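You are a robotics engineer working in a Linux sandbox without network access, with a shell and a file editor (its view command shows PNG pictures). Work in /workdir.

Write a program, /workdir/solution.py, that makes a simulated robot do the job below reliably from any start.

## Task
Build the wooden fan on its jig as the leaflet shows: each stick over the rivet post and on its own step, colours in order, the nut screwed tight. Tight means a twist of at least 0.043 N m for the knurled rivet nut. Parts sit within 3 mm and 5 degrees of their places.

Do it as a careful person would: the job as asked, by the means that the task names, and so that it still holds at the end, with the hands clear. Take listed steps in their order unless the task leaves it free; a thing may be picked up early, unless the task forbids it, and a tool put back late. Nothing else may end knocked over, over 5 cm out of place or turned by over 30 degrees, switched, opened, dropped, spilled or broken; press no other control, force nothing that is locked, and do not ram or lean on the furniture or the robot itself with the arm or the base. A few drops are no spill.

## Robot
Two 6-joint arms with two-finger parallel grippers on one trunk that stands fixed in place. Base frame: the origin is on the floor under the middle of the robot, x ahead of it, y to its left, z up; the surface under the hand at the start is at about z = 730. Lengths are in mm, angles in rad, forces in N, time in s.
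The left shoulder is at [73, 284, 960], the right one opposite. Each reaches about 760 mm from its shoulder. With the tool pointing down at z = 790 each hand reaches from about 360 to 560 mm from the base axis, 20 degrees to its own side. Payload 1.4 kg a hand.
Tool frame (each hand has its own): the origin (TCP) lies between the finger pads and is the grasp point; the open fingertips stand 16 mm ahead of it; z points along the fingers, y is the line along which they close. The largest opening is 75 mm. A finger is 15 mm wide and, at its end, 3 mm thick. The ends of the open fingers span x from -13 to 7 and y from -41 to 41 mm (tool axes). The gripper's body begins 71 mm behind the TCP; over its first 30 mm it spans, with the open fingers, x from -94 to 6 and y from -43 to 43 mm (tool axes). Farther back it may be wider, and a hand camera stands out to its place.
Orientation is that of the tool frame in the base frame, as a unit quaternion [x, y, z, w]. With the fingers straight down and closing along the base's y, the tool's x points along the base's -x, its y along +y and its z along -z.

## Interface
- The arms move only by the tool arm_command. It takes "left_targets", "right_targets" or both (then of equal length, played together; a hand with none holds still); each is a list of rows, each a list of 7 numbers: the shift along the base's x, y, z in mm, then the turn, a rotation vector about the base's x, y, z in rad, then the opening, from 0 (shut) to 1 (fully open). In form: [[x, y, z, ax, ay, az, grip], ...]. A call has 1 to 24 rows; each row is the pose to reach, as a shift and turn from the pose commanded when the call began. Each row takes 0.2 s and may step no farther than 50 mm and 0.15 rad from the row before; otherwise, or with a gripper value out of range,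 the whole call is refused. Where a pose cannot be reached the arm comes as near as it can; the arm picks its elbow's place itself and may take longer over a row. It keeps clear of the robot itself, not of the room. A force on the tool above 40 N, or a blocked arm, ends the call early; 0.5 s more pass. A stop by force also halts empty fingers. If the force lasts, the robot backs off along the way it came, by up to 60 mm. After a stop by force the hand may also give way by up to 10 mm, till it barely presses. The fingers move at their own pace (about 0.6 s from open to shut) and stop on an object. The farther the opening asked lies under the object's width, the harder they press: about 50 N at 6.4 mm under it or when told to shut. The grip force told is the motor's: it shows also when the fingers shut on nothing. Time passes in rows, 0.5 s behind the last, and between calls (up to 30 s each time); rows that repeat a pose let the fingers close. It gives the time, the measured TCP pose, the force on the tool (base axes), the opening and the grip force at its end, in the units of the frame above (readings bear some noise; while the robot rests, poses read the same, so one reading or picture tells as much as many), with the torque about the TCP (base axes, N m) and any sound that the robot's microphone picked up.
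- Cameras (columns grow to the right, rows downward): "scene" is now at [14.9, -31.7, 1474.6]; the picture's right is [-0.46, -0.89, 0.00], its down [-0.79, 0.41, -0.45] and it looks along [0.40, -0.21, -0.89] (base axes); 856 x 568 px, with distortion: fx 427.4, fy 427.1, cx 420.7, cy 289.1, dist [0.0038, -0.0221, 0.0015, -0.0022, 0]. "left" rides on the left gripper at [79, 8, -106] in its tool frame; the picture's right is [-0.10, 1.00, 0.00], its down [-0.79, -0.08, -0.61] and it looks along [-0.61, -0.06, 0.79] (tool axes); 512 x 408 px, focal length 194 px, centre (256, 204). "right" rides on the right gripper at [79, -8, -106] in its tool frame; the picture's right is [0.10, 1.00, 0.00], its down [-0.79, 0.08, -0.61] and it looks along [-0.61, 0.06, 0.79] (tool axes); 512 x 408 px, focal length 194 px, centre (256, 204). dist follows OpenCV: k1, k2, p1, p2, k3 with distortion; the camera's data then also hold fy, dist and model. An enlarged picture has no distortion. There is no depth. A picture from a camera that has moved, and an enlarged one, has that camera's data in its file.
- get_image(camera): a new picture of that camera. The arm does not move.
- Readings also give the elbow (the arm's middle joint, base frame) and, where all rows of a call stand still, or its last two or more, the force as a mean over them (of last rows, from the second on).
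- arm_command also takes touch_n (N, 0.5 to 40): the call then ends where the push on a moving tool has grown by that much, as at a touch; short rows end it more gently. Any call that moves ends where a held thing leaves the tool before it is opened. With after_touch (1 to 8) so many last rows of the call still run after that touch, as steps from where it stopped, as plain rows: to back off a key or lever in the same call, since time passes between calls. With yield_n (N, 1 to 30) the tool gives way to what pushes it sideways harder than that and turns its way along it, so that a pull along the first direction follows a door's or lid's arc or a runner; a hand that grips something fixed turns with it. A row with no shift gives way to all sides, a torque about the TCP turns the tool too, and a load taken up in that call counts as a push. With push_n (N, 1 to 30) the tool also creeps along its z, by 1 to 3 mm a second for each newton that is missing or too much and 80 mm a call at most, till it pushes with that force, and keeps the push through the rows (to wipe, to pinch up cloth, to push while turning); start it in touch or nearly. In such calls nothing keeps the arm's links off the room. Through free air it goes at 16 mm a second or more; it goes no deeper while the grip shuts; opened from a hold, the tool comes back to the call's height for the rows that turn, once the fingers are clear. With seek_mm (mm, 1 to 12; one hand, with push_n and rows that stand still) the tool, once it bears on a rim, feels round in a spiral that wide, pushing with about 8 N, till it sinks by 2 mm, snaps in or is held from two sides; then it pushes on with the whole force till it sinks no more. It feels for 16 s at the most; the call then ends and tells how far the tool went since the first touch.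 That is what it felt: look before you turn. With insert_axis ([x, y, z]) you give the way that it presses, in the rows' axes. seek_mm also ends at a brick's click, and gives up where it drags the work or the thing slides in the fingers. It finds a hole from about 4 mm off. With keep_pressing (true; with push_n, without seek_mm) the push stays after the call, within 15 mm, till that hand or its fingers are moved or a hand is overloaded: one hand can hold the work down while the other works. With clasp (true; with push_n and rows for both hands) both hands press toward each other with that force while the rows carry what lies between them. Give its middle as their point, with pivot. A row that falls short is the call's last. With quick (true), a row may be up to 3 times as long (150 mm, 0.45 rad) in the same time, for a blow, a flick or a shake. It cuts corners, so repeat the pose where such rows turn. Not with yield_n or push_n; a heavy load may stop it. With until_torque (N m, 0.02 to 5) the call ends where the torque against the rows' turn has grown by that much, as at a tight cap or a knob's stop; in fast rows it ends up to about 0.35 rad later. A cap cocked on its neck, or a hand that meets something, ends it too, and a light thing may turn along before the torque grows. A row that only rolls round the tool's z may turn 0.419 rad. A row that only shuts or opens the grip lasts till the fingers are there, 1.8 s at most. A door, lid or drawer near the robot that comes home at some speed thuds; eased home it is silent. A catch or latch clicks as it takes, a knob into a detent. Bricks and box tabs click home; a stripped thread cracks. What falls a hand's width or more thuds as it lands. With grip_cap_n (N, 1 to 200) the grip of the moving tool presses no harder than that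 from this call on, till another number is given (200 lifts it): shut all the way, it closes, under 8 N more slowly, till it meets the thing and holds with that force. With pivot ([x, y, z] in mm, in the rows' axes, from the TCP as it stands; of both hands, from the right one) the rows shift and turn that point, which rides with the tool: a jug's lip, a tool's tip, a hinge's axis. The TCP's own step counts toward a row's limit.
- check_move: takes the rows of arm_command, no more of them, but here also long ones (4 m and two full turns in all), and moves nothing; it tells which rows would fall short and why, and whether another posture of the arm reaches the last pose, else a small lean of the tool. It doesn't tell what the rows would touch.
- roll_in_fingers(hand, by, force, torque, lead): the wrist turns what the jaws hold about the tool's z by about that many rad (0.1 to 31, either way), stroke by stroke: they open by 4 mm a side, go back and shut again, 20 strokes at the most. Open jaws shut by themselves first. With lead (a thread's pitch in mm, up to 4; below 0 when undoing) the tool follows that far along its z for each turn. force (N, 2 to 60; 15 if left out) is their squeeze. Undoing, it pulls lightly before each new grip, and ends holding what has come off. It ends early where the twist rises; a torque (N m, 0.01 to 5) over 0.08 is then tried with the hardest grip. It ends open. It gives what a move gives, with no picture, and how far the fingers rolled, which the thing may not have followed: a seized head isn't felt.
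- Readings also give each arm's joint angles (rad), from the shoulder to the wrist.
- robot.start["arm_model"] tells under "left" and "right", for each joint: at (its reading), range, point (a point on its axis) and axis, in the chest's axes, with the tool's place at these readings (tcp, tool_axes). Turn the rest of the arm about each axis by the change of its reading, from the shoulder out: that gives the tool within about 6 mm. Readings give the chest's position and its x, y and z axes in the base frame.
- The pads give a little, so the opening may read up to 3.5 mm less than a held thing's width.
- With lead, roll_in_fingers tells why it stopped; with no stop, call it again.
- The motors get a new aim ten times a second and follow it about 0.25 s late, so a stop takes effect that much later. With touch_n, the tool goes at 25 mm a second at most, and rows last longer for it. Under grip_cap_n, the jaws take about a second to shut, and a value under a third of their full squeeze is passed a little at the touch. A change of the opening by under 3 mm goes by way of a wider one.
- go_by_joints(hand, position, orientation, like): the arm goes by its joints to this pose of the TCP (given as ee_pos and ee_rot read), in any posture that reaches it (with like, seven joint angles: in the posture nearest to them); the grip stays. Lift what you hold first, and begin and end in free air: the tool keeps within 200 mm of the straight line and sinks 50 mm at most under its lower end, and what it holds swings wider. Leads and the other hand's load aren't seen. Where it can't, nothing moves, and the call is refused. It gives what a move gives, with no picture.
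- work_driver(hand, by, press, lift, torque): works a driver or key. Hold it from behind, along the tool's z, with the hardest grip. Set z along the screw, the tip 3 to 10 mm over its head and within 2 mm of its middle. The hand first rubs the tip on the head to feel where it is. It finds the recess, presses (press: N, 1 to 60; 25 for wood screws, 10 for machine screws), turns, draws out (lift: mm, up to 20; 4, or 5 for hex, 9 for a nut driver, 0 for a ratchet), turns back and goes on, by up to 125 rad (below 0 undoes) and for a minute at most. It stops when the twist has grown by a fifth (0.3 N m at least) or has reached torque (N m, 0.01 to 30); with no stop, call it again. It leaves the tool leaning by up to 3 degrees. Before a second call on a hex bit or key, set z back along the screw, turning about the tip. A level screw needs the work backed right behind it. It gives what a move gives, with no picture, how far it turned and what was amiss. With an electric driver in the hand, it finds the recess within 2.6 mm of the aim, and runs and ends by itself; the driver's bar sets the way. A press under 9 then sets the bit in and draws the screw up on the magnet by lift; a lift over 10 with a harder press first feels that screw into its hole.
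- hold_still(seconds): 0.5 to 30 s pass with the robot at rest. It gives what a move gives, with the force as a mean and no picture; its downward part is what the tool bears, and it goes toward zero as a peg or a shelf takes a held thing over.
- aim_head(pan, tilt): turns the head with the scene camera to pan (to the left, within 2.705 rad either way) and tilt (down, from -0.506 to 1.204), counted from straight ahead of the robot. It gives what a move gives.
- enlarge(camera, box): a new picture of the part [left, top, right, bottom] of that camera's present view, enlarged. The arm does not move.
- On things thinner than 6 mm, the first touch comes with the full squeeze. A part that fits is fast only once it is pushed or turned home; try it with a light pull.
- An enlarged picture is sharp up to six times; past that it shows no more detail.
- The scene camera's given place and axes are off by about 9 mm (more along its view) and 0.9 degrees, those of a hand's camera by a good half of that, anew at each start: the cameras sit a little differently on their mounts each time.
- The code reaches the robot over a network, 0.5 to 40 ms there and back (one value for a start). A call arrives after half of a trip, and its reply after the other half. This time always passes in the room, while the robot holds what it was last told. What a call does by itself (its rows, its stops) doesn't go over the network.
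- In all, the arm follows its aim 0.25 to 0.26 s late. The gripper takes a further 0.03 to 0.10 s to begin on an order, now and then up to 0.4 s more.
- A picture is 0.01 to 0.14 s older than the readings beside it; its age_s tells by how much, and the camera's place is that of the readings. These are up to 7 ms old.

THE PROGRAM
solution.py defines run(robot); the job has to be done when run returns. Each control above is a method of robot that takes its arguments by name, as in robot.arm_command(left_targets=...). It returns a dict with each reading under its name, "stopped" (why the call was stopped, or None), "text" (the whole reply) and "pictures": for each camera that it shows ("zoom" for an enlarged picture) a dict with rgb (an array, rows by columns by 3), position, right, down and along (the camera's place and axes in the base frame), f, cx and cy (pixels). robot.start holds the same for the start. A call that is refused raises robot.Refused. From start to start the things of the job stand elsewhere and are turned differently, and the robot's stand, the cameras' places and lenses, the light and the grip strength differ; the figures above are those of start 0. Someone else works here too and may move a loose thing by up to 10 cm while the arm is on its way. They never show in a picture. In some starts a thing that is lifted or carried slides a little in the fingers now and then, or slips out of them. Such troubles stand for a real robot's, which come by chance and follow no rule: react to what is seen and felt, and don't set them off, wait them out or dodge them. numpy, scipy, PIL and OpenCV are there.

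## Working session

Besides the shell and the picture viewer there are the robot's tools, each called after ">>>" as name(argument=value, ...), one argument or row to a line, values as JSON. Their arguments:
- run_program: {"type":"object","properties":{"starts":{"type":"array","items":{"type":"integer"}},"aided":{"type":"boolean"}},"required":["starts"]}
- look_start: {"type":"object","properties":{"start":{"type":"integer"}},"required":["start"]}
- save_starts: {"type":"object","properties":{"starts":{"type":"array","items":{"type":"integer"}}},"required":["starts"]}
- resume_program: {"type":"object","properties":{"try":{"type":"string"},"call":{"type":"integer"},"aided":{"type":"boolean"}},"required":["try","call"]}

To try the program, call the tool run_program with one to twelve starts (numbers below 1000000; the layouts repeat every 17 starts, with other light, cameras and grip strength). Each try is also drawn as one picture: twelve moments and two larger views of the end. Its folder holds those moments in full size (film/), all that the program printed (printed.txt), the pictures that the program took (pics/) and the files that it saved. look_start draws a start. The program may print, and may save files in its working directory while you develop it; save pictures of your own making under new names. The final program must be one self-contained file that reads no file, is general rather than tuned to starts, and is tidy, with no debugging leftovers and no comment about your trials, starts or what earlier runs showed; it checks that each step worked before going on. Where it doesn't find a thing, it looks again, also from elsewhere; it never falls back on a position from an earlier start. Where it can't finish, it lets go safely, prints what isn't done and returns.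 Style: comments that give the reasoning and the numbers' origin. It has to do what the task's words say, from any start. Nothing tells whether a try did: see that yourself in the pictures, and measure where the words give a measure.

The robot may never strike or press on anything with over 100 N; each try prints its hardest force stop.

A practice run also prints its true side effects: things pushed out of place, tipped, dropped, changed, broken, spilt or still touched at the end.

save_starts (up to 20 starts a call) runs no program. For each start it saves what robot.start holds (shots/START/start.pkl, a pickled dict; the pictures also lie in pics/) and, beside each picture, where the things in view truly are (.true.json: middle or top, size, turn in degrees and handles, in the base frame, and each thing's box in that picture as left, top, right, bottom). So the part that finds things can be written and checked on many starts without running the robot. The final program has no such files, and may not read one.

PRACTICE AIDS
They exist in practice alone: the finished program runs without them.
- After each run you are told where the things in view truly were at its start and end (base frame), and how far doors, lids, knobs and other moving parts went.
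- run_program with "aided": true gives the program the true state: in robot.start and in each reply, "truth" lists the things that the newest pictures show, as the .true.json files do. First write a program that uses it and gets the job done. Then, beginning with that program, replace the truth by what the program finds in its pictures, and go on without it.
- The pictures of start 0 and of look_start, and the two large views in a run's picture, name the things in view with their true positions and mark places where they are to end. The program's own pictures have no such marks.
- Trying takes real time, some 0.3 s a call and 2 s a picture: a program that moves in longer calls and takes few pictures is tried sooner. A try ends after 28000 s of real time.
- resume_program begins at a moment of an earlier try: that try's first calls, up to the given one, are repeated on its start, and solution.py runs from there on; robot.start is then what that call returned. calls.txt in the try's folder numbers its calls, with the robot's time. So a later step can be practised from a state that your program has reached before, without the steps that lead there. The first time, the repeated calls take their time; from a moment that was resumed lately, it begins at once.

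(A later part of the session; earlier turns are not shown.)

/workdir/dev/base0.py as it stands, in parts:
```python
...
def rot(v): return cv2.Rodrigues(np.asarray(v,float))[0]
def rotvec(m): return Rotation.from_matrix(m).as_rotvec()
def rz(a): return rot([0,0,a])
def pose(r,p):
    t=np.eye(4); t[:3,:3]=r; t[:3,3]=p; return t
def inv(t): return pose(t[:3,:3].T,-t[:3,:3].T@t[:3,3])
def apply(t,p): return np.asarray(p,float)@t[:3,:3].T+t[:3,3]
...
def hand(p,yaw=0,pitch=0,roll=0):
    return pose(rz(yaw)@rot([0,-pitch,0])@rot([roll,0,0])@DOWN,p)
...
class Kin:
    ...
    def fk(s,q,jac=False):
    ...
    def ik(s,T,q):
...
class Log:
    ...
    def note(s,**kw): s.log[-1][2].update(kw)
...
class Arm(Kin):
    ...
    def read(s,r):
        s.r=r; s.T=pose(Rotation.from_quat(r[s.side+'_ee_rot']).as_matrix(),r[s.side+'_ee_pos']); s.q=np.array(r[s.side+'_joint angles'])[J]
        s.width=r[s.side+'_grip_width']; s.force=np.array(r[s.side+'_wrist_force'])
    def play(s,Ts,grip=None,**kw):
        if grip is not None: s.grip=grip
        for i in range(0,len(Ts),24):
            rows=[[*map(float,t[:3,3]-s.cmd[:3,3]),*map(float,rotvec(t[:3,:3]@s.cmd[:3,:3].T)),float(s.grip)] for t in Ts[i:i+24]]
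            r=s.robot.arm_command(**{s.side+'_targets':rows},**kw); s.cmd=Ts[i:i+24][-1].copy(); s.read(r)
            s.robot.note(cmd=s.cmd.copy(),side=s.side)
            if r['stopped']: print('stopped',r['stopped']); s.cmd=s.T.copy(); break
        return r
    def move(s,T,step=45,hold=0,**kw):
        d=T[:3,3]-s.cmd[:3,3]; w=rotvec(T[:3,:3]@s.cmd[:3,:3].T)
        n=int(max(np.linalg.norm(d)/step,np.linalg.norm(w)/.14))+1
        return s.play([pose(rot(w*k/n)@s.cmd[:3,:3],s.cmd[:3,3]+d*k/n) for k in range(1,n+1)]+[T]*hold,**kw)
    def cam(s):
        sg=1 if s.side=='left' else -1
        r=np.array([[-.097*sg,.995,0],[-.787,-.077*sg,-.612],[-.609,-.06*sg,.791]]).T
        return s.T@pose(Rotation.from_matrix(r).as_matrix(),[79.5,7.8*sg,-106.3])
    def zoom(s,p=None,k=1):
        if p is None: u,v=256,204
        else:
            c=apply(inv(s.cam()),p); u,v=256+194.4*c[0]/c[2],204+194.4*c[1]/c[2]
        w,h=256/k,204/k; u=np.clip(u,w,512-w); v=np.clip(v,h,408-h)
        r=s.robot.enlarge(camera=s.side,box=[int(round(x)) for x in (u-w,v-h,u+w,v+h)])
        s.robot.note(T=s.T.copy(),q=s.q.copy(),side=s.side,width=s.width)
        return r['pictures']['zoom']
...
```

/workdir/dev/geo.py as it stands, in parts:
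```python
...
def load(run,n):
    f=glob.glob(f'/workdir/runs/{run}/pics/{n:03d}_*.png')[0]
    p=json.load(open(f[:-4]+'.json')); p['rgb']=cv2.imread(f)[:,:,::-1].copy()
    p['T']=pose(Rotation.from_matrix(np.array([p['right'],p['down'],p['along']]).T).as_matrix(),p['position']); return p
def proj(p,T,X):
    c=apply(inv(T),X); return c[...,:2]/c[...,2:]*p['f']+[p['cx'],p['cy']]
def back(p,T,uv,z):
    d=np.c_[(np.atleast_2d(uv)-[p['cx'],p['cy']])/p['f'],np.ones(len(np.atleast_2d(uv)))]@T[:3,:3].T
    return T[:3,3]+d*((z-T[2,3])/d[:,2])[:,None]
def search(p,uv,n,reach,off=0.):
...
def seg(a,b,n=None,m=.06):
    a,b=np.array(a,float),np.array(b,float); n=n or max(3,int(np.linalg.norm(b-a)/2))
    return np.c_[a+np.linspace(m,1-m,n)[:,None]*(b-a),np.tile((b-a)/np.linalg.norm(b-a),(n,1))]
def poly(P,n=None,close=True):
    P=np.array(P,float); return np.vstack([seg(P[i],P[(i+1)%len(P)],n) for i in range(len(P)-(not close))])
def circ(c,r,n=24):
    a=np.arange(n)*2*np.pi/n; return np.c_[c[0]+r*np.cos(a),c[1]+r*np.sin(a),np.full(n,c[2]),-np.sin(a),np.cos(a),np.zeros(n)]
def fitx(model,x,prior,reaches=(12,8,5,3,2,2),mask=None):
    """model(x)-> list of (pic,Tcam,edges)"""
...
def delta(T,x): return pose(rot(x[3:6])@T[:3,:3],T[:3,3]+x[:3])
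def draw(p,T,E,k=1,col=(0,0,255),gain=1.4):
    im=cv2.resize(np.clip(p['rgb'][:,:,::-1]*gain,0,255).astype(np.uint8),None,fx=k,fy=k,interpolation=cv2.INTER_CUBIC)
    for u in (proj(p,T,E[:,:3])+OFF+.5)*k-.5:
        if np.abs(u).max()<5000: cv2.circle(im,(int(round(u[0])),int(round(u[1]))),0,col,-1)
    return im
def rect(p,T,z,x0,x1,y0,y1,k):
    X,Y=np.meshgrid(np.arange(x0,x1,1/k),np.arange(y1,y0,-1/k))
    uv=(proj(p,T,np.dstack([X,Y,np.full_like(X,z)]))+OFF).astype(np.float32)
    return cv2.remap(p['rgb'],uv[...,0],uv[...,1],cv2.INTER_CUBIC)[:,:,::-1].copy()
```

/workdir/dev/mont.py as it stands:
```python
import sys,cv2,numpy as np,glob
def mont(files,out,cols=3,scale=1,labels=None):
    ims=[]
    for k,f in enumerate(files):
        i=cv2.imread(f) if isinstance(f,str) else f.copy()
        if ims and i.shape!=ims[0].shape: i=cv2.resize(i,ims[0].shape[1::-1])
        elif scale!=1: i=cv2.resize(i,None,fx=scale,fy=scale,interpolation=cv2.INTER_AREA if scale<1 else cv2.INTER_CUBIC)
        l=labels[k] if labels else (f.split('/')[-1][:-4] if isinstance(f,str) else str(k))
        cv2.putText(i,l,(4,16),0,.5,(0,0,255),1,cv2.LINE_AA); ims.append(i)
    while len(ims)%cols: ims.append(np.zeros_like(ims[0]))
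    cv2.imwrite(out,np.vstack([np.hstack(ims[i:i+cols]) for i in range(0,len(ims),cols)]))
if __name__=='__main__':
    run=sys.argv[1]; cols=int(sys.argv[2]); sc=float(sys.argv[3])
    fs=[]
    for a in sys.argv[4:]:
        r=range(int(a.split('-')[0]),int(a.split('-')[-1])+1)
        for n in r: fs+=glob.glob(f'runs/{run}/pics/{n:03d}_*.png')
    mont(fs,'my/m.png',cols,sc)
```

View /workdir/my/m.png

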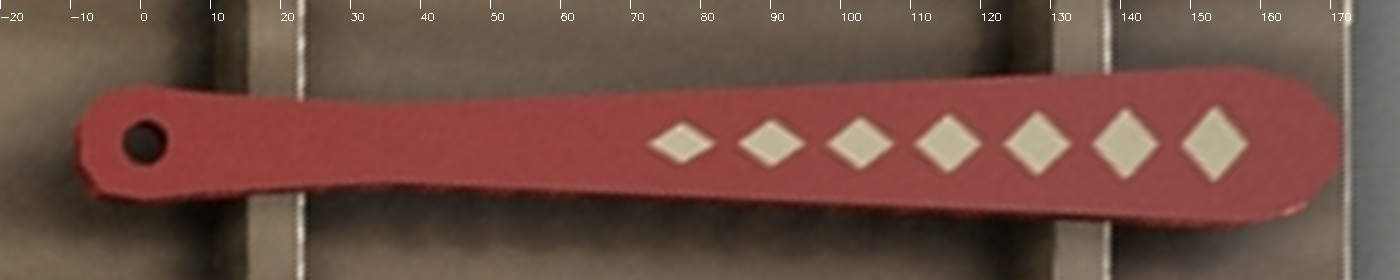

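```bash
cd /workdir; cat > dev/g5.py <<'EOF'
import sys; sys.path.insert(0,'dev')
from geo import *
R='004_start0'
groups=[[75,76,77],[79,80,81],[84,85,86],[88,89,90]]
G=[[load(R,n) for n in g] for g in groups]
for g in G:
    for p in g:
        m=(cv2.blur(p['rgb'].max(2),(3,3))<48)&(cv2.blur(p['rgb'].astype(np.float32)[...,0]-p['rgb'][...,2],(3,3))<3)
        p['mask']=cv2.dilate(cv2.morphologyEx(m.astype(np.uint8),cv2.MORPH_OPEN,np.ones((7,7))),np.ones((9,9)))>0
F=pose(rz(np.radians(-86)),[401-5.6,-523+80.3,750.1])
def tf(T,E): return np.c_[apply(T,E[:,:3]),E[:,3:]@T[:3,:3].T]
def shape(s):
    hr,d0,dp,dl,w0,w1,xw,hw,xs,hs,h0,xa,ha,xb,hb,xc,hc,xd,hd,xe=s[:20]
    half=[(-9,hb),(xa,ha),(xb,h0),(xw,hw),(xs,hs),(xc,hc),(xd,hd),(xe,0)]
    P=[(x,y,0) for x,y in half]+[(x,-y,0) for x,y in half[-2::-1]]
    E=[seg(P[i],P[(i+1)%len(P)],n) for i,n in enumerate([4,4,12,30,3,3,3,3,3,3,30,12,4,4,4])]+[circ([0,0,0],hr,16)]
    for i in range(7):
        c=d0+dp*i; w=w0+(w1-w0)*i/6; E.append(poly([[c-dl,0,0],[c,w,0],[c+dl,0,0],[c,-w,0]],2)[:,:] if 0 else np.vstack([seg(a,b,2,.3) for a,b in zip([[c-dl,0,0],[c,w,0],[c+dl,0,0],[c,-w,0]],[[c,w,0],[c+dl,0,0],[c,-w,0],[c-dl,0,0]])]))
    E=np.vstack(E)
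    return np.vstack([tf(pose(np.eye(3),[0,42*k,1.4 if k==1 else 0]),E) for k in range(-2,4)])
s0=np.array([3.3,77,12.6,4.8,3,5.3,35,5.8,157,11,8,-6,6.3,0,3,164,9,168.5,4.5,170.])
Ts=[]
for g in G:
    T0=g[0]['T']; az=np.arctan2(T0[1,3]+300,T0[0,3]-60)
    T=inv(F)@pose(rot([0,0,-.058])@rot(rz(az)@[0,.037,0])@T0[:3,:3],T0[:3,3]+[-1,1,6])
    best=None; E=shape(s0)
    for dx in (-8,-4,0,4,8):
      for dy in (-8,0,8):
        T1=delta(T,[dx,dy,0,0,0,0]); x,e,sd=fitx(lambda x:[(g[0],delta(T1,x),E)],np.zeros(6),[10]*3+[.05]*3,(6,4,3,2))
        if best is None or e<best[0]: best=(e,delta(T1,x))
    Ts.append(best[1]); print(best[0])
def model(x):
    E=shape(x[:20]); return [(p,delta(Ts[i],x[20+6*i:26+6*i]),E) for i,g in enumerate(G) for p in g]
x,e,sd=fitx(model,np.r_[s0,np.zeros(24)],[1]*20+([1]*3+[.005]*3)*4,(6,4,3,2,2))
print(x[:20],e,sd[:20])
m=model(x); pickle.dump([m[3*i][1] for i in range(4)],open('my/Tr.pkl','wb'))
p,T,_=m[5]; a=rect(p,T,0,-12,18,-12,12,20)
p,T,_=m[8]; b=rect(p,T,0,-12,18,-12,12,20)
p,T,_=m[10]; c=rect(p,T,0,145,175,-12-42,12-42,20)
for i in (a,b,c):
    i[:]=np.clip(i*1.8,0,255)
    for k in range(0,600,40): i[k%480::2000,::4]=255; i[::4,k]=255
cv2.imwrite('my/m.png',np.hstack([a,b,c])[:,:1800])
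for i in (0,1,2):
    p,T,_=m[3*i]
    def rack(r): return np.vstack([poly([[r[0],r[2],r[4]],[r[1],r[2],r[4]],[r[1],r[3],r[4]],[r[0],r[3],r[4]]],40)])
def rack(r): return np.vstack([poly([[r[0],r[2],r[4]],[r[1],r[2],r[4]],[r[1],r[3],r[4]],[r[0],r[3],r[4]]],40)]+[seg([a,-100,r[9]],[a,145,r[9]],40) for a in r[5:9]])
r,e,sd=fitx(lambda r:[(p,T,rack(r)) for p,T,_ in m],[-21,181,-160,148,-10,16,24,131,139,-2.2],[3]*10,(6,4,3,2)); print(r,e,sd)
EOF
time python3 dev/g5.py
```

```text
1.0978879485771682
0.6733244143085699
0.27318352454581185
0.28583223555916226
[  3.16  76.43  12.59   4.98   3.06   5.64  33.14   5.59 156.19  11.13   7.93  -6.01   7.02  -0.93   3.08 164.76   8.63 169.34   3.83 170.12] 0.23907058379142895 [0.01 0.02 0.   0.02 0.02 0.03 0.12 0.01 0.11 0.01 0.01 0.02 0.02 0.07 0.02 0.09 0.06 0.06 0.09 0.05]
[ -20.37  180.74 -159.92  151.32  -11.09   16.04   24.41  131.01  139.31   -2.35] 0.39962051064448917 [0.02 0.04 0.05 0.05 0.04 0.01 0.01 0.03 0.03 0.03]
real	0m4.376s
user	0m5.983s
sys	0m0.230s
```

View /workdir/my/m.png

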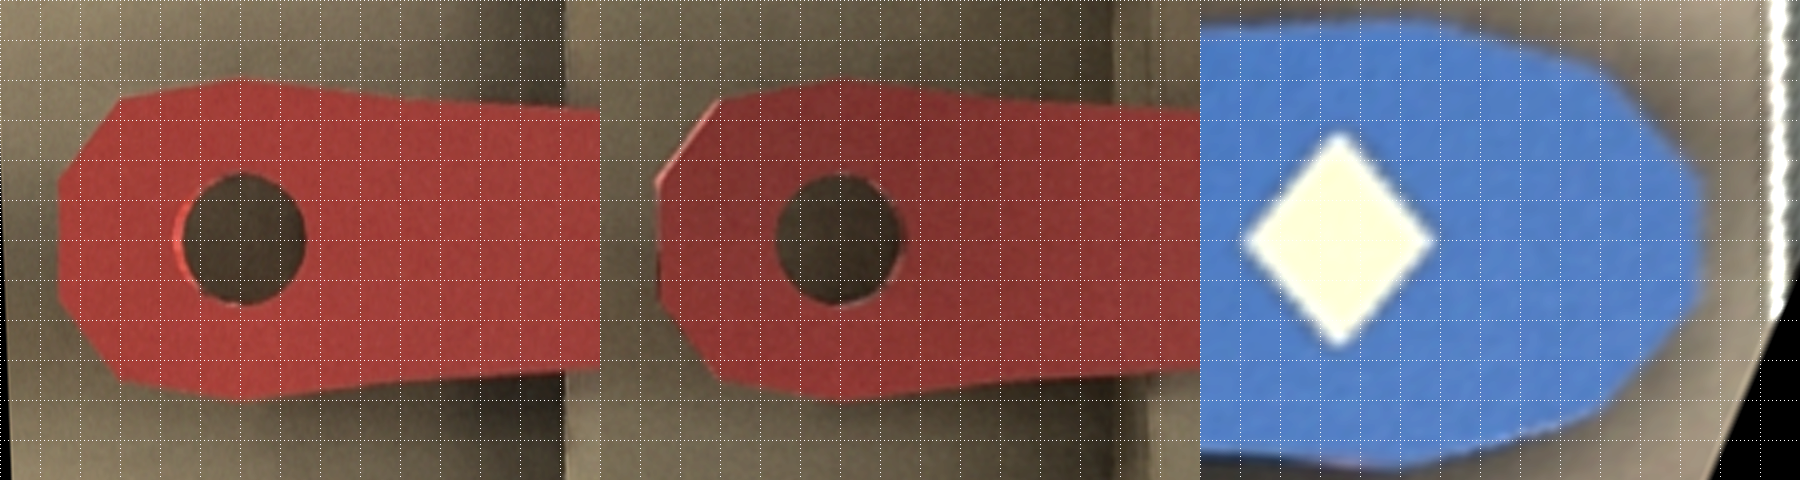

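```bash
cd /workdir; cat > dev/g6.py <<'EOF'
exec(open('dev/g5.py').read().split('def shape')[0])
Tr=pickle.load(open('my/Tr.pkl','rb'))
# flank half-widths from near-vertical views
for gi,pi in ((1,1),(1,2),(2,2),(2,1)):
    p=G[gi][pi]; T=Tr[gi]; out=[]
    for x in list(range(2,50,3))+list(range(50,165,10)):
        r=[]
        for sg in (1,-1):
            w=np.interp(x,[0,8,34,156,165],[8,7,5.5,11,8.5]); X=np.array([[x,sg*w,0.]]); uv=proj(p,T,X); n=proj(p,T,X+[0,sg*.1,0])-uv; k=np.linalg.norm(n)*10
            d,ok=search(p,uv,n/np.linalg.norm(n),4,OFF); r.append(w+d[0]/k if ok[0] else np.nan)
        if np.isfinite(r).all(): out.append(f'{x}:{np.mean(r):.2f}')
    print(' '.join(out))
def plate(a=27): return poly([[-a,-165,0],[210-a,-165,0],[210-a,165,0],[-a,165,0]])
sock=poly([[-8.3,-8.3,0],[8.3,-8.3,0],[8.3,8.3,0],[-8.3,8.3,0]],8)
def steps():
    h=np.r_[4.3,7.9+2.2*np.arange(11)]
    return np.vstack([tf(pose(rz(np.radians((5.5-k)*12.5)),[0,0,0]),poly([[127.5,-9.5,h[k]],[146.5,-9.5,h[k]],[146.5,9.5,h[k]],[127.5,9.5,h[k]]],4)) for k in range(12)])
def tf(T,E): return np.c_[apply(T,E[:,:3]),E[:,3:]@T[:3,:3].T]
Jg=pose(np.eye(3),[317,-225,742]); E=np.vstack([plate(),sock,sock,steps()]); out={}; ims=[]
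for n in (52,55,58,62,65):
    p=load(R,n); T0=p['T']; az=np.arctan2(T0[1,3]+300,T0[0,3]-60)
    p['mask']=cv2.dilate(cv2.morphologyEx((p['rgb'].max(2)<62).astype(np.uint8),cv2.MORPH_OPEN,np.ones((7,7))),np.ones((7,7)))>0
    T=inv(Jg)@pose(rot([0,0,-.058])@rot(rz(az)@[0,.037,0])@T0[:3,:3],T0[:3,3]+[-1,1,6]); best=None
    for dx in (-6,0,6):
      for dy in (-6,0,6):
        T1=delta(T,[dx,dy,0,0,0,0]); x,e,sd=fitx(lambda x:[(p,delta(T1,x),E)],np.zeros(6),[10]*3+[.05]*3,(8,6,4,3,2))
        if best is None or e<best[0]: best=(e,delta(T1,x))
    T=best[1]; out[n]=T; print(n,best[0],(Jg@T)[:3,3]-T0[:3,3],np.degrees(rotvec(T[:3,:3]@T0[:3,:3].T)))
pickle.dump(out,open('my/Tp.pkl','wb'))
def crop(n,u,v,r=60,k=5):
    i=np.clip(load(R,n)['rgb'][v-r:v+r,u-r:u+r,::-1]*1.6,0,255).astype(np.uint8); return cv2.resize(i,None,fx=k,fy=k,interpolation=cv2.INTER_CUBIC)
mont([crop(59,245,205,100,3),crop(66,213,210,50,6),crop(56,240,212,50,6)],'my/m.png',3)
EOF
time python3 dev/g6.py
```

```text
2:7.86 5:7.53 8:7.12 11:6.98 14:6.83 17:6.58 20:6.39 23:6.15 26:6.16 29:5.98 32:5.73 35:5.71 38:5.70 41:5.90 44:6.14 47:6.11 50:6.29 60:6.71 70:7.17 80:7.66 90:8.06 100:8.56 110:9.01 120:9.50 130:9.88 140:10.37 150:10.88 160:9.99
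2:7.80 5:7.40 8:7.08 11:6.91 14:6.77 17:6.51 20:6.36 23:6.15 26:5.99 29:5.83 32:5.67 35:5.57 38:5.73 41:5.88 44:5.97 47:6.12
2:7.85 5:7.45 8:7.09 11:6.88 14:6.75 17:6.54 20:6.39 23:6.14
2:7.90 5:7.50 8:7.15 11:7.02 14:6.76 17:6.54 20:6.39 23:6.10 26:6.05 29:5.83 32:5.69 35:5.65 38:5.78 41:5.93 44:5.98 47:6.14 50:6.23 60:6.82 70:7.12 80:7.57 90:8.17 100:8.59 110:8.95 120:9.48 130:9.96 140:10.40 150:10.79 160:10.21
52 0.08137375075066497 [-2.5   0.45  6.6 ] [ 0.17  2.37 -3.54]
55 0.0953670614897758 [-3.05 -0.14  6.53] [ 0.14  2.24 -3.43]
58 0.2933721303666705 [ 7.14  4.1  -5.21] [ 0.05  0.27 -3.54]
62 0.14228804058605876 [ 2.92 11.55  3.99] [ 2.05  1.07 -3.33]
65 0.06768669014341555 [ -9.26   5.35 -12.02] [ 3.09 -2.54 -1.65]
real	0m2.157s
user	0m1.977s
sys	0m0.361s
```

View /workdir/my/m.png

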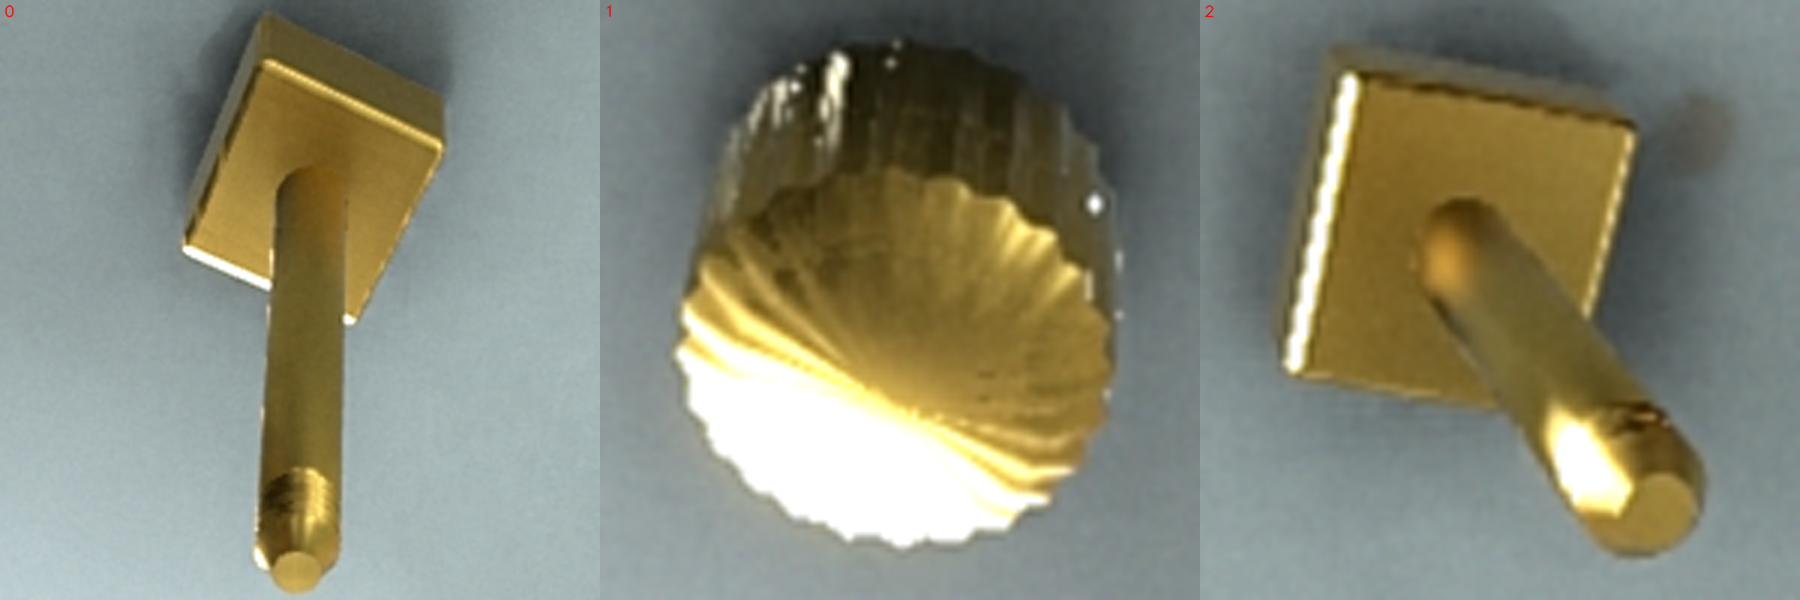

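```bash
cd /workdir; cat > dev/g7.py <<'EOF'
exec(open('dev/g5.py').read().split('def shape')[0])
Tp=pickle.load(open('my/Tp.pkl','rb'))
def tf(T,E): return np.c_[apply(T,E[:,:3]),E[:,3:]@T[:3,:3].T]
def cyl(c,r,z0,z1,cam,n=6):
    d=np.array(c[:2])-cam[:2]; D=np.linalg.norm(d); d/=D; s=np.array([-d[1],d[0]]); k=min(r/D,.99)
    return np.vstack([seg([*(c[:2]+r*(sg*s*np.sqrt(1-k*k)-k*d)),z0],[*(c[:2]+r*(sg*s*np.sqrt(1-k*k)-k*d)),z1],n) for sg in (1,-1)])
def post(s,T):
    x,y,a,hf,zf,r,rt,zt,zc=s; P=pose(rz(a),[x,y,-12]); cam=apply(inv(P),T[:3,3]); o=np.zeros(2)
    sq=lambda z:poly([[-hf,-hf,z],[hf,-hf,z],[hf,hf,z],[-hf,hf,z]],10)
    return tf(P,np.vstack([sq(zf),sq(0),cyl(o,r,zf+2,zc,cam,20),circ([0,0,zt],rt,16),circ([0,0,zc],r,16)]))
V=[(load(R,53),Tp[52]),(load(R,56),Tp[55]),(load(R,59),Tp[58])]
def model(x): return [(p,delta(T,np.r_[x[9+3*i:12+3*i],0,0,0]),post(x[:9],T)) for i,(p,T) in enumerate(V)]
x0=np.r_[223-317,-4,.035,8,7,3,1.5,52,49,np.zeros(9)]
c=apply(V[2][1],[0,0,0]); b=back(V[2][0],V[2][1],[[249,163]],-5)[0]; x0[15:17]=x0[:2]-b[:2]; print(x0[15:17])
x,e,sd=fitx(model,x0,[3,3,.1,1,2,1,1,.5,2]+[.3]*6+[5]*3,(8,6,4,3,2,2)); print(x,e)
ims=[draw(*m,k=3)[300:920,400:1000] for m in model(x)]
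V=[(load(R,63),Tp[62]),(load(R,66),Tp[65])]
def nut(s,T):
    x,y,r,h=s; return np.vstack([circ([x,y,h-12],r,40),cyl(np.array([x,y]),r,-12,h-12,T[:3,3],8)]+[circ([x,y,-12],r,40)])
for (p,T),uv in zip(V,([230,187],[213,218])):
    b=back(p,T,[uv],0)[0]
    x,e,sd=fitx(lambda x:[(p,T,nut(x,T))],[b[0],b[1],9,12],[3,3,2,3],(8,6,4,3,2)); print(x,e,T[:3,3]); ims.append(draw(p,T,nut(x,T),k=3)[300:920,400:1000])
Tr=pickle.load(open('my/Tr.pkl','rb'))
p=load(R,69); T0=p['T']; az=np.arctan2(T0[1,3]+300,T0[0,3]-60); T=pose(rot([0,0,-.058])@rot(rz(az)@[0,.037,0])@T0[:3,:3],T0[:3,3]+[-1,1,6])
b=back(p,T,[[185,262]],752)[0]
x,e,sd=fitx(lambda x:[(p,T,np.vstack([circ([x[0],x[1],752],x[2]),circ([x[0],x[1],752],x[3])]))],[b[0],b[1],7.5,3.2],[3,3,2,2],(4,3,2)); print('washer',x,e)
ims.append(draw(p,T,circ([x[0],x[1],752],x[2]),k=6)[1262:1882,810:1410])
mont(ims,'my/m.png',3,.8)
EOF
time python3 dev/g7.py
```

```text
[-1.52 -2.33]
[-93.18  -3.87   0.04   7.64   6.5    2.82   1.82  51.35  47.86   0.18  -0.17  -0.09  -0.18   0.16   0.1   -2.29   1.58   4.44] 0.45427701251170804
[-105.82 -184.43    9.77    0.58] 0.4143329754105973 [-151.98 -185.75  172.99]
[-119.32 -183.98    8.41   10.05] 0.5853632421564533 [-159.06 -109.05  114.58]
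washer [ 260.5  -601.92    8.04    3.24] 0.2068552815170468
real	0m1.193s
user	0m1.287s
sys	0m0.106s
```

View /workdir/my/m.png

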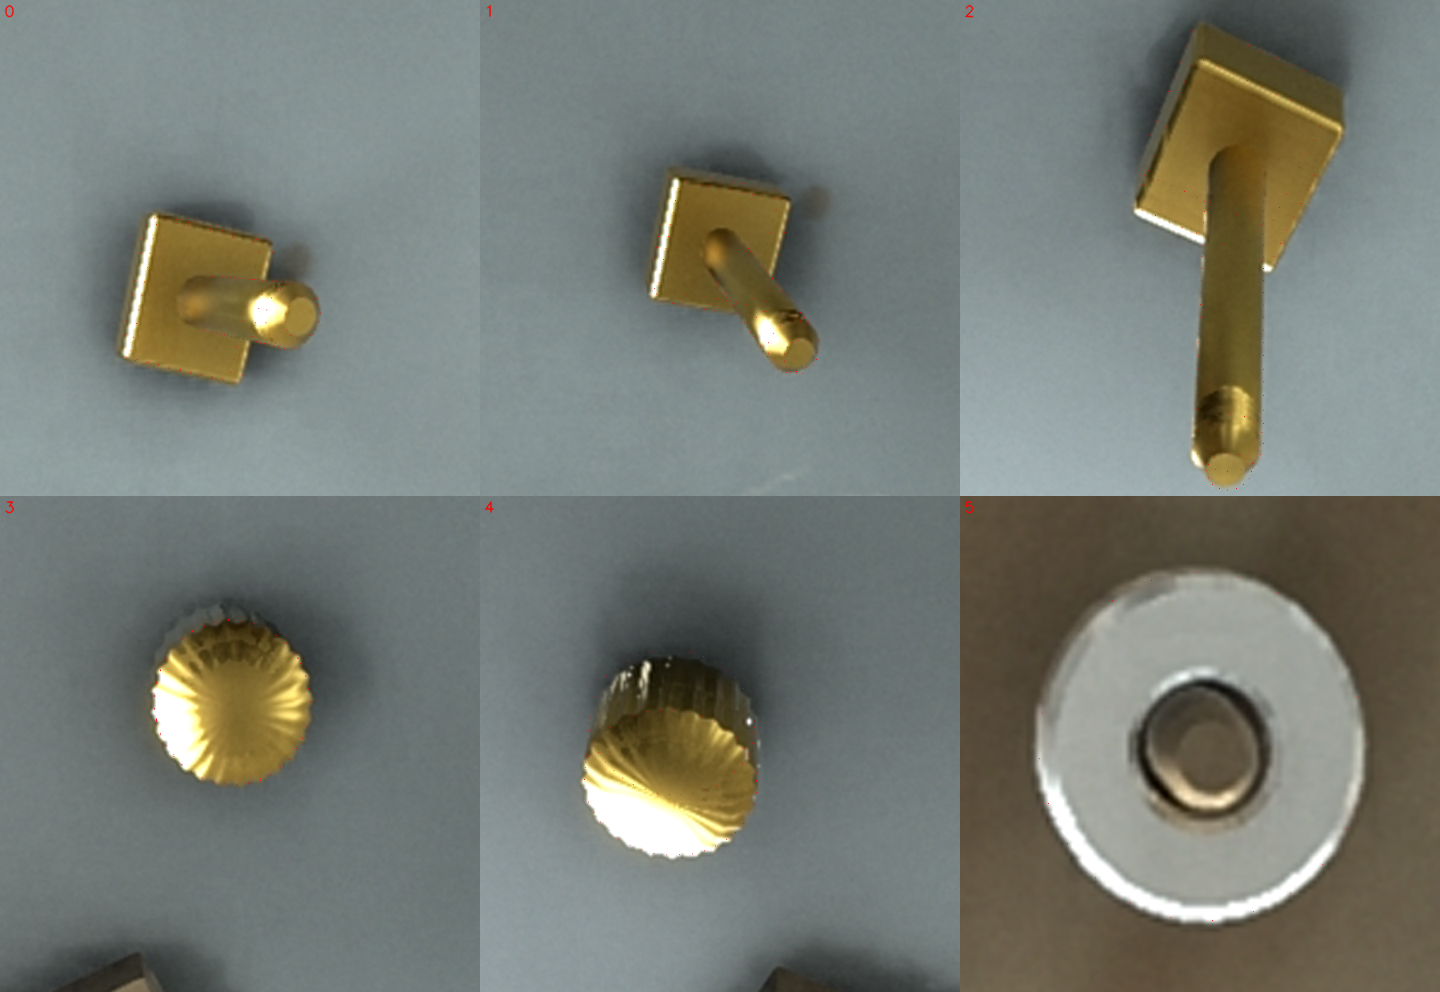

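```bash
cd /workdir
cat > dev/e2.py <<'EOF'
def main(robot):
    L=Arm(robot,'left'); A=Arm(robot,'right'); d=np.radians
    L.move(hand([270,330,960]))
    T0=hand([370,-225,830],.3)
    A.move(T0,hold=3); q0=A.ik(T0,A.q); print(q0)
    st=np.array([1.2,1.2,1.5,2,2,2])*1e-3
    k=0
    robot.note(mark='sweep')
    for i,s in enumerate([1]*16+[-1]*32+[1]*32):
        k+=s; A.play([A.fk(q0+k*st)]); robot.note(qc=q0+k*st)
        if i%2 and i>14: A.zoom([400,-225,742],1.3)
    rng=np.random.default_rng(0)
    dd=np.array([.01,.012,.012,.012,.012,.012])
    for name,amp,n,hold in (('a',2,16,1),('b',3,22,1),('c',2,10,2),('d',1.5,10,2)):
        for rep in range(4):
            A.move(A.fk(q0+rng.choice([-1,1],6)*.05))
            A.play([A.fk(q0)])
            seq=[A.fk(q0+(-1)**j*dd*amp*(1-j/n)) for j in range(n) for _ in range(hold)]+[A.fk(q0)]*2
            A.play(seq); robot.note(mark=name,qc=q0)
            A.zoom([400,-225,742],1.3)
    for rep in range(4):
        A.move(A.fk(q0+rng.choice([-1,1],6)*.05))
        for j in range(8):
            T=T0.copy(); T[2,3]+=20-5*j
            A.move(T,step=2.6 if j else 30); robot.note(mark='down',qc=A.ik(T,q0))
EOF
cat dev/base0.py dev/e2.py > solution.py
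```

```text
(no output)
```

>>> run_program(
  starts=[0,17,34,51],
)

```text
start 0: the program crashed; ended at 76 s after 125 calls; force stops 0; side effects: none; picture: runs/005_start0/film.png
truly, at the start (base frame, mm): fan jig middle [395.0, -225.0, 755.0], turned -90.0 degrees; rivet post middle [223.0, -229.0, 756.0], turned 2.0 degrees; pearl washer middle [255.0, 130.0, 750.0], turned -90.0 degrees; pearl washer middle [272.0, -588.0, 750.0], turned -86.0 degrees; fan guard stick middle [443.0, -520.0, 750.0], turned -86.0 degrees; red fan stick middle [347.0, 74.0, 749.0], turned -90.0 degrees; orange fan stick middle [318.0, -529.0, 749.0], turned -86.0 degrees; yellow fan stick middle [473.0, 74.0, 749.0], turned -90.0 degrees; green fan stick middle [527.0, -513.0, 749.0], turned -86.0 degrees; blue fan stick middle [389.0, 74.0, 749.0], turned -90.0 degrees; blue fan stick middle [360.0, -526.0, 749.0], turned -86.0 degrees; green fan stick middle [515.0, 74.0, 749.0], turned -90.0 degrees; yellow fan stick middle [485.0, -517.0, 749.0], turned -86.0 degrees; orange fan stick middle [305.0, 74.0, 749.0], turned -90.0 degrees; red fan stick middle [401.0, -523.0, 749.0], turned -86.0 degrees; fan guard stick middle [431.0, 74.0, 750.0], turned -90.0 degrees
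truly, at the end (base frame, mm): fan jig middle [395.0, -225.0, 755.0], turned -90.0 degrees; rivet post middle [223.0, -229.0, 756.0], turned 2.0 degrees; pearl washer middle [255.0, 130.0, 750.0], turned -90.0 degrees; pearl washer middle [272.0, -588.0, 750.0], turned -86.0 degrees; fan guard stick middle [443.0, -520.0, 750.0], turned -86.0 degrees; red fan stick middle [347.0, 74.0, 749.0], turned -90.0 degrees; orange fan stick middle [318.0, -529.0, 749.0], turned -86.0 degrees; yellow fan stick middle [473.0, 74.0, 749.0], turned -90.0 degrees; green fan stick middle [527.0, -513.0, 749.0], turned -86.0 degrees; blue fan stick middle [389.0, 74.0, 749.0], turned -90.0 degrees; blue fan stick middle [360.0, -526.0, 749.0], turned -86.0 degrees; green fan stick middle [515.0, 74.0, 749.0], turned -90.0 degrees; yellow fan stick middle [485.0, -517.0, 749.0], turned -86.0 degrees; orange fan stick middle [305.0, 74.0, 749.0], turned -90.0 degrees; red fan stick middle [401.0, -523.0, 749.0], turned -86.0 degrees; fan guard stick middle [431.0, 74.0, 750.0], turned -90.0 degrees
[ 0.24497568  0.48422514  1.83749722  0.81978441  1.57076928 -0.0551196 ]
Traceback (most recent call last):
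  File "solution.py", line 83, in run
    try: main(robot)
         ~~~~^^^^^^^
  File "solution.py", line 101, in main
    A.play([A.fk(q0)])
    ~~~~~~^^^^^^^^^^^^
  File "solution.py", line 61, in play
    r=s.robot.arm_command(**{s.side+'_targets':rows},**kw); s.cmd=Ts[i:i+24][-1].copy(); s.read(r)
  File "solution.py", line 45, in f
    r=getattr(s.r,n)(**kw)
Refused: row 1 steps farther than a row can; nothing moved

start 17: the program crashed; ended at 77 s after 125 calls; force stops 0; side effects: none; picture: runs/005_start17/film.png
truly, at the start (base frame, mm): fan jig middle [395.0, -225.0, 755.0], turned -90.0 degrees; rivet post middle [223.0, -229.0, 756.0], turned 2.0 degrees; pearl washer middle [255.0, 130.0, 750.0], turned -90.0 degrees; pearl washer middle [272.0, -588.0, 750.0], turned -86.0 degrees; fan guard stick middle [443.0, -520.0, 750.0], turned -86.0 degrees; red fan stick middle [347.0, 74.0, 749.0], turned -90.0 degrees; orange fan stick middle [318.0, -529.0, 749.0], turned -86.0 degrees; yellow fan stick middle [473.0, 74.0, 749.0], turned -90.0 degrees; green fan stick middle [527.0, -513.0, 749.0], turned -86.0 degrees; blue fan stick middle [389.0, 74.0, 749.0], turned -90.0 degrees; blue fan stick middle [360.0, -526.0, 749.0], turned -86.0 degrees; green fan stick middle [515.0, 74.0, 749.0], turned -90.0 degrees; yellow fan stick middle [485.0, -517.0, 749.0], turned -86.0 degrees; orange fan stick middle [305.0, 74.0, 749.0], turned -90.0 degrees; red fan stick middle [401.0, -523.0, 749.0], turned -86.0 degrees; fan guard stick middle [431.0, 74.0, 750.0], turned -90.0 degrees
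truly, at the end (base frame, mm): fan jig middle [395.0, -225.0, 755.0], turned -90.0 degrees; rivet post middle [223.0, -229.0, 756.0], turned 2.0 degrees; pearl washer middle [255.0, 130.0, 750.0], turned -90.0 degrees; pearl washer middle [272.0, -588.0, 750.0], turned -86.0 degrees; fan guard stick middle [443.0, -520.0, 750.0], turned -86.0 degrees; red fan stick middle [347.0, 74.0, 749.0], turned -90.0 degrees; orange fan stick middle [318.0, -529.0, 749.0], turned -86.0 degrees; yellow fan stick middle [473.0, 74.0, 749.0], turned -90.0 degrees; green fan stick middle [527.0, -513.0, 749.0], turned -86.0 degrees; blue fan stick middle [389.0, 74.0, 749.0], turned -90.0 degrees; blue fan stick middle [360.0, -526.0, 749.0], turned -86.0 degrees; green fan stick middle [515.0, 74.0, 749.0], turned -90.0 degrees; yellow fan stick middle [485.0, -517.0, 749.0], turned -86.0 degrees; orange fan stick middle [305.0, 74.0, 749.0], turned -90.0 degrees; red fan stick middle [401.0, -523.0, 749.0], turned -86.0 degrees; fan guard stick middle [431.0, 74.0, 750.0], turned -90.0 degrees
[ 0.24496108  0.48409603  1.83830243  0.81931537  1.57081982 -0.05500472]
Traceback (most recent call last):
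  File "solution.py", line 83, in run
    try: main(robot)
         ~~~~^^^^^^^
  File "solution.py", line 101, in main
    A.play([A.fk(q0)])
    ~~~~~~^^^^^^^^^^^^
  File "solution.py", line 61, in play
    r=s.robot.arm_command(**{s.side+'_targets':rows},**kw); s.cmd=Ts[i:i+24][-1].copy(); s.read(r)
  File "solution.py", line 45, in f
    r=getattr(s.r,n)(**kw)
Refused: row 1 steps farther than a row can; nothing moved

start 34: the program crashed; ended at 76 s after 125 calls; force stops 0; side effects: none; picture: runs/005_start34/film.png
truly, at the start (base frame, mm): fan jig middle [395.0, -225.0, 755.0], turned -90.0 degrees; rivet post middle [223.0, -229.0, 756.0], turned 2.0 degrees; pearl washer middle [255.0, 130.0, 750.0], turned -90.0 degrees; pearl washer middle [272.0, -588.0, 750.0], turned -86.0 degrees; fan guard stick middle [443.0, -520.0, 750.0], turned -86.0 degrees; red fan stick middle [347.0, 74.0, 749.0], turned -90.0 degrees; orange fan stick middle [318.0, -529.0, 749.0], turned -86.0 degrees; yellow fan stick middle [473.0, 74.0, 749.0], turned -90.0 degrees; green fan stick middle [527.0, -513.0, 749.0], turned -86.0 degrees; blue fan stick middle [389.0, 74.0, 749.0], turned -90.0 degrees; blue fan stick middle [360.0, -526.0, 749.0], turned -86.0 degrees; green fan stick middle [515.0, 74.0, 749.0], turned -90.0 degrees; yellow fan stick middle [485.0, -517.0, 749.0], turned -86.0 degrees; orange fan stick middle [305.0, 74.0, 749.0], turned -90.0 degrees; red fan stick middle [401.0, -523.0, 749.0], turned -86.0 degrees; fan guard stick middle [431.0, 74.0, 750.0], turned -90.0 degrees
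truly, at the end (base frame, mm): fan jig middle [395.0, -225.0, 755.0], turned -90.0 degrees; rivet post middle [223.0, -229.0, 756.0], turned 2.0 degrees; pearl washer middle [255.0, 130.0, 750.0], turned -90.0 degrees; pearl washer middle [272.0, -588.0, 750.0], turned -86.0 degrees; fan guard stick middle [443.0, -520.0, 750.0], turned -86.0 degrees; red fan stick middle [347.0, 74.0, 749.0], turned -90.0 degrees; orange fan stick middle [318.0, -529.0, 749.0], turned -86.0 degrees; yellow fan stick middle [473.0, 74.0, 749.0], turned -90.0 degrees; green fan stick middle [527.0, -513.0, 749.0], turned -86.0 degrees; blue fan stick middle [389.0, 74.0, 749.0], turned -90.0 degrees; blue fan stick middle [360.0, -526.0, 749.0], turned -86.0 degrees; green fan stick middle [515.0, 74.0, 749.0], turned -90.0 degrees; yellow fan stick middle [485.0, -517.0, 749.0], turned -86.0 degrees; orange fan stick middle [305.0, 74.0, 749.0], turned -90.0 degrees; red fan stick middle [401.0, -523.0, 749.0], turned -86.0 degrees; fan guard stick middle [431.0, 74.0, 750.0], turned -90.0 degrees
[ 0.24494975  0.48405124  1.83772336  0.81988225  1.57083627 -0.05505599]
Traceback (most recent call last):
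  File "solution.py", line 83, in run
    try: main(robot)
         ~~~~^^^^^^^
  File "solution.py", line 101, in main
    A.play([A.fk(q0)])
    ~~~~~~^^^^^^^^^^^^
  File "solution.py", line 61, in play
    r=s.robot.arm_command(**{s.side+'_targets':rows},**kw); s.cmd=Ts[i:i+24][-1].copy(); s.read(r)
  File "solution.py", line 45, in f
    r=getattr(s.r,n)(**kw)
Refused: row 1 steps farther than a row can; nothing moved

start 51: the program crashed; ended at 77 s after 125 calls; force stops 0; side effects: none; picture: runs/005_start51/film.png
truly, at the start (base frame, mm): fan jig middle [395.0, -225.0, 755.0], turned -90.0 degrees; rivet post middle [223.0, -229.0, 756.0], turned 2.0 degrees; pearl washer middle [255.0, 130.0, 750.0], turned -90.0 degrees; pearl washer middle [272.0, -588.0, 750.0], turned -86.0 degrees; fan guard stick middle [443.0, -520.0, 750.0], turned -86.0 degrees; red fan stick middle [347.0, 74.0, 749.0], turned -90.0 degrees; orange fan stick middle [318.0, -529.0, 749.0], turned -86.0 degrees; yellow fan stick middle [473.0, 74.0, 749.0], turned -90.0 degrees; green fan stick middle [527.0, -513.0, 749.0], turned -86.0 degrees; blue fan stick middle [389.0, 74.0, 749.0], turned -90.0 degrees; blue fan stick middle [360.0, -526.0, 749.0], turned -86.0 degrees; green fan stick middle [515.0, 74.0, 749.0], turned -90.0 degrees; yellow fan stick middle [485.0, -517.0, 749.0], turned -86.0 degrees; orange fan stick middle [305.0, 74.0, 749.0], turned -90.0 degrees; red fan stick middle [401.0, -523.0, 749.0], turned -86.0 degrees; fan guard stick middle [431.0, 74.0, 750.0], turned -90.0 degrees
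truly, at the end (base frame, mm): fan jig middle [395.0, -225.0, 755.0], turned -90.0 degrees; rivet post middle [223.0, -229.0, 756.0], turned 2.0 degrees; pearl washer middle [255.0, 130.0, 750.0], turned -90.0 degrees; pearl washer middle [272.0, -588.0, 750.0], turned -86.0 degrees; fan guard stick middle [443.0, -520.0, 750.0], turned -86.0 degrees; red fan stick middle [347.0, 74.0, 749.0], turned -90.0 degrees; orange fan stick middle [318.0, -529.0, 749.0], turned -86.0 degrees; yellow fan stick middle [473.0, 74.0, 749.0], turned -90.0 degrees; green fan stick middle [527.0, -513.0, 749.0], turned -86.0 degrees; blue fan stick middle [389.0, 74.0, 749.0], turned -90.0 degrees; blue fan stick middle [360.0, -526.0, 749.0], turned -86.0 degrees; green fan stick middle [515.0, 74.0, 749.0], turned -90.0 degrees; yellow fan stick middle [485.0, -517.0, 749.0], turned -86.0 degrees; orange fan stick middle [305.0, 74.0, 749.0], turned -90.0 degrees; red fan stick middle [401.0, -523.0, 749.0], turned -86.0 degrees; fan guard stick middle [431.0, 74.0, 750.0], turned -90.0 degrees
[ 0.24512095  0.48406493  1.83816513  0.81943641  1.57088137 -0.05487826]
Traceback (most recent call last):
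  File "solution.py", line 83, in run
    try: main(robot)
         ~~~~^^^^^^^
  File "solution.py", line 101, in main
    A.play([A.fk(q0)])
    ~~~~~~^^^^^^^^^^^^
  File "solution.py", line 61, in play
    r=s.robot.arm_command(**{s.side+'_targets':rows},**kw); s.cmd=Ts[i:i+24][-1].copy(); s.read(r)
  File "solution.py", line 45, in f
    r=getattr(s.r,n)(**kw)
Refused: row 1 steps farther than a row can; nothing moved
```

```bash
cd /workdir; ls -la --time-style=full-iso runs/005*/printed.txt runs/005*/solution.py; python3 -c "import matplotlib; print(matplotlib.__version__)"
```

```text
-rw-r--r-- 1 agent agent  945 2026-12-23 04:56:11.337466338 +0000 runs/005_start0/printed.txt
-rw-r--r-- 1 agent agent 5214 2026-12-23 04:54:38.945184363 +0000 runs/005_start0/solution.py
-rw-r--r-- 1 agent agent  945 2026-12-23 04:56:15.436844936 +0000 runs/005_start17/printed.txt
-rw-r--r-- 1 agent agent 5214 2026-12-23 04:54:37.217509358 +0000 runs/005_start17/solution.py
-rw-r--r-- 1 agent agent  945 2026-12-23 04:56:09.756085041 +0000 runs/005_start34/printed.txt
-rw-r--r-- 1 agent agent 5214 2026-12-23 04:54:38.432235468 +0000 runs/005_start34/solution.py
-rw-r--r-- 1 agent agent  945 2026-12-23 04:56:15.160512675 +0000 runs/005_start51/printed.txt
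-rw-r--r-- 1 agent agent 5214 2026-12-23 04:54:40.576360853 +0000 runs/005_start51/solution.pyTraceback (most recent call last):
  File "<string>", line 1, in <module>
    import matplotlib; print(matplotlib.__version__)
    ^^^^^^^^^^^^^^^^^
ModuleNotFoundError: No module named 'matplotlib'
```

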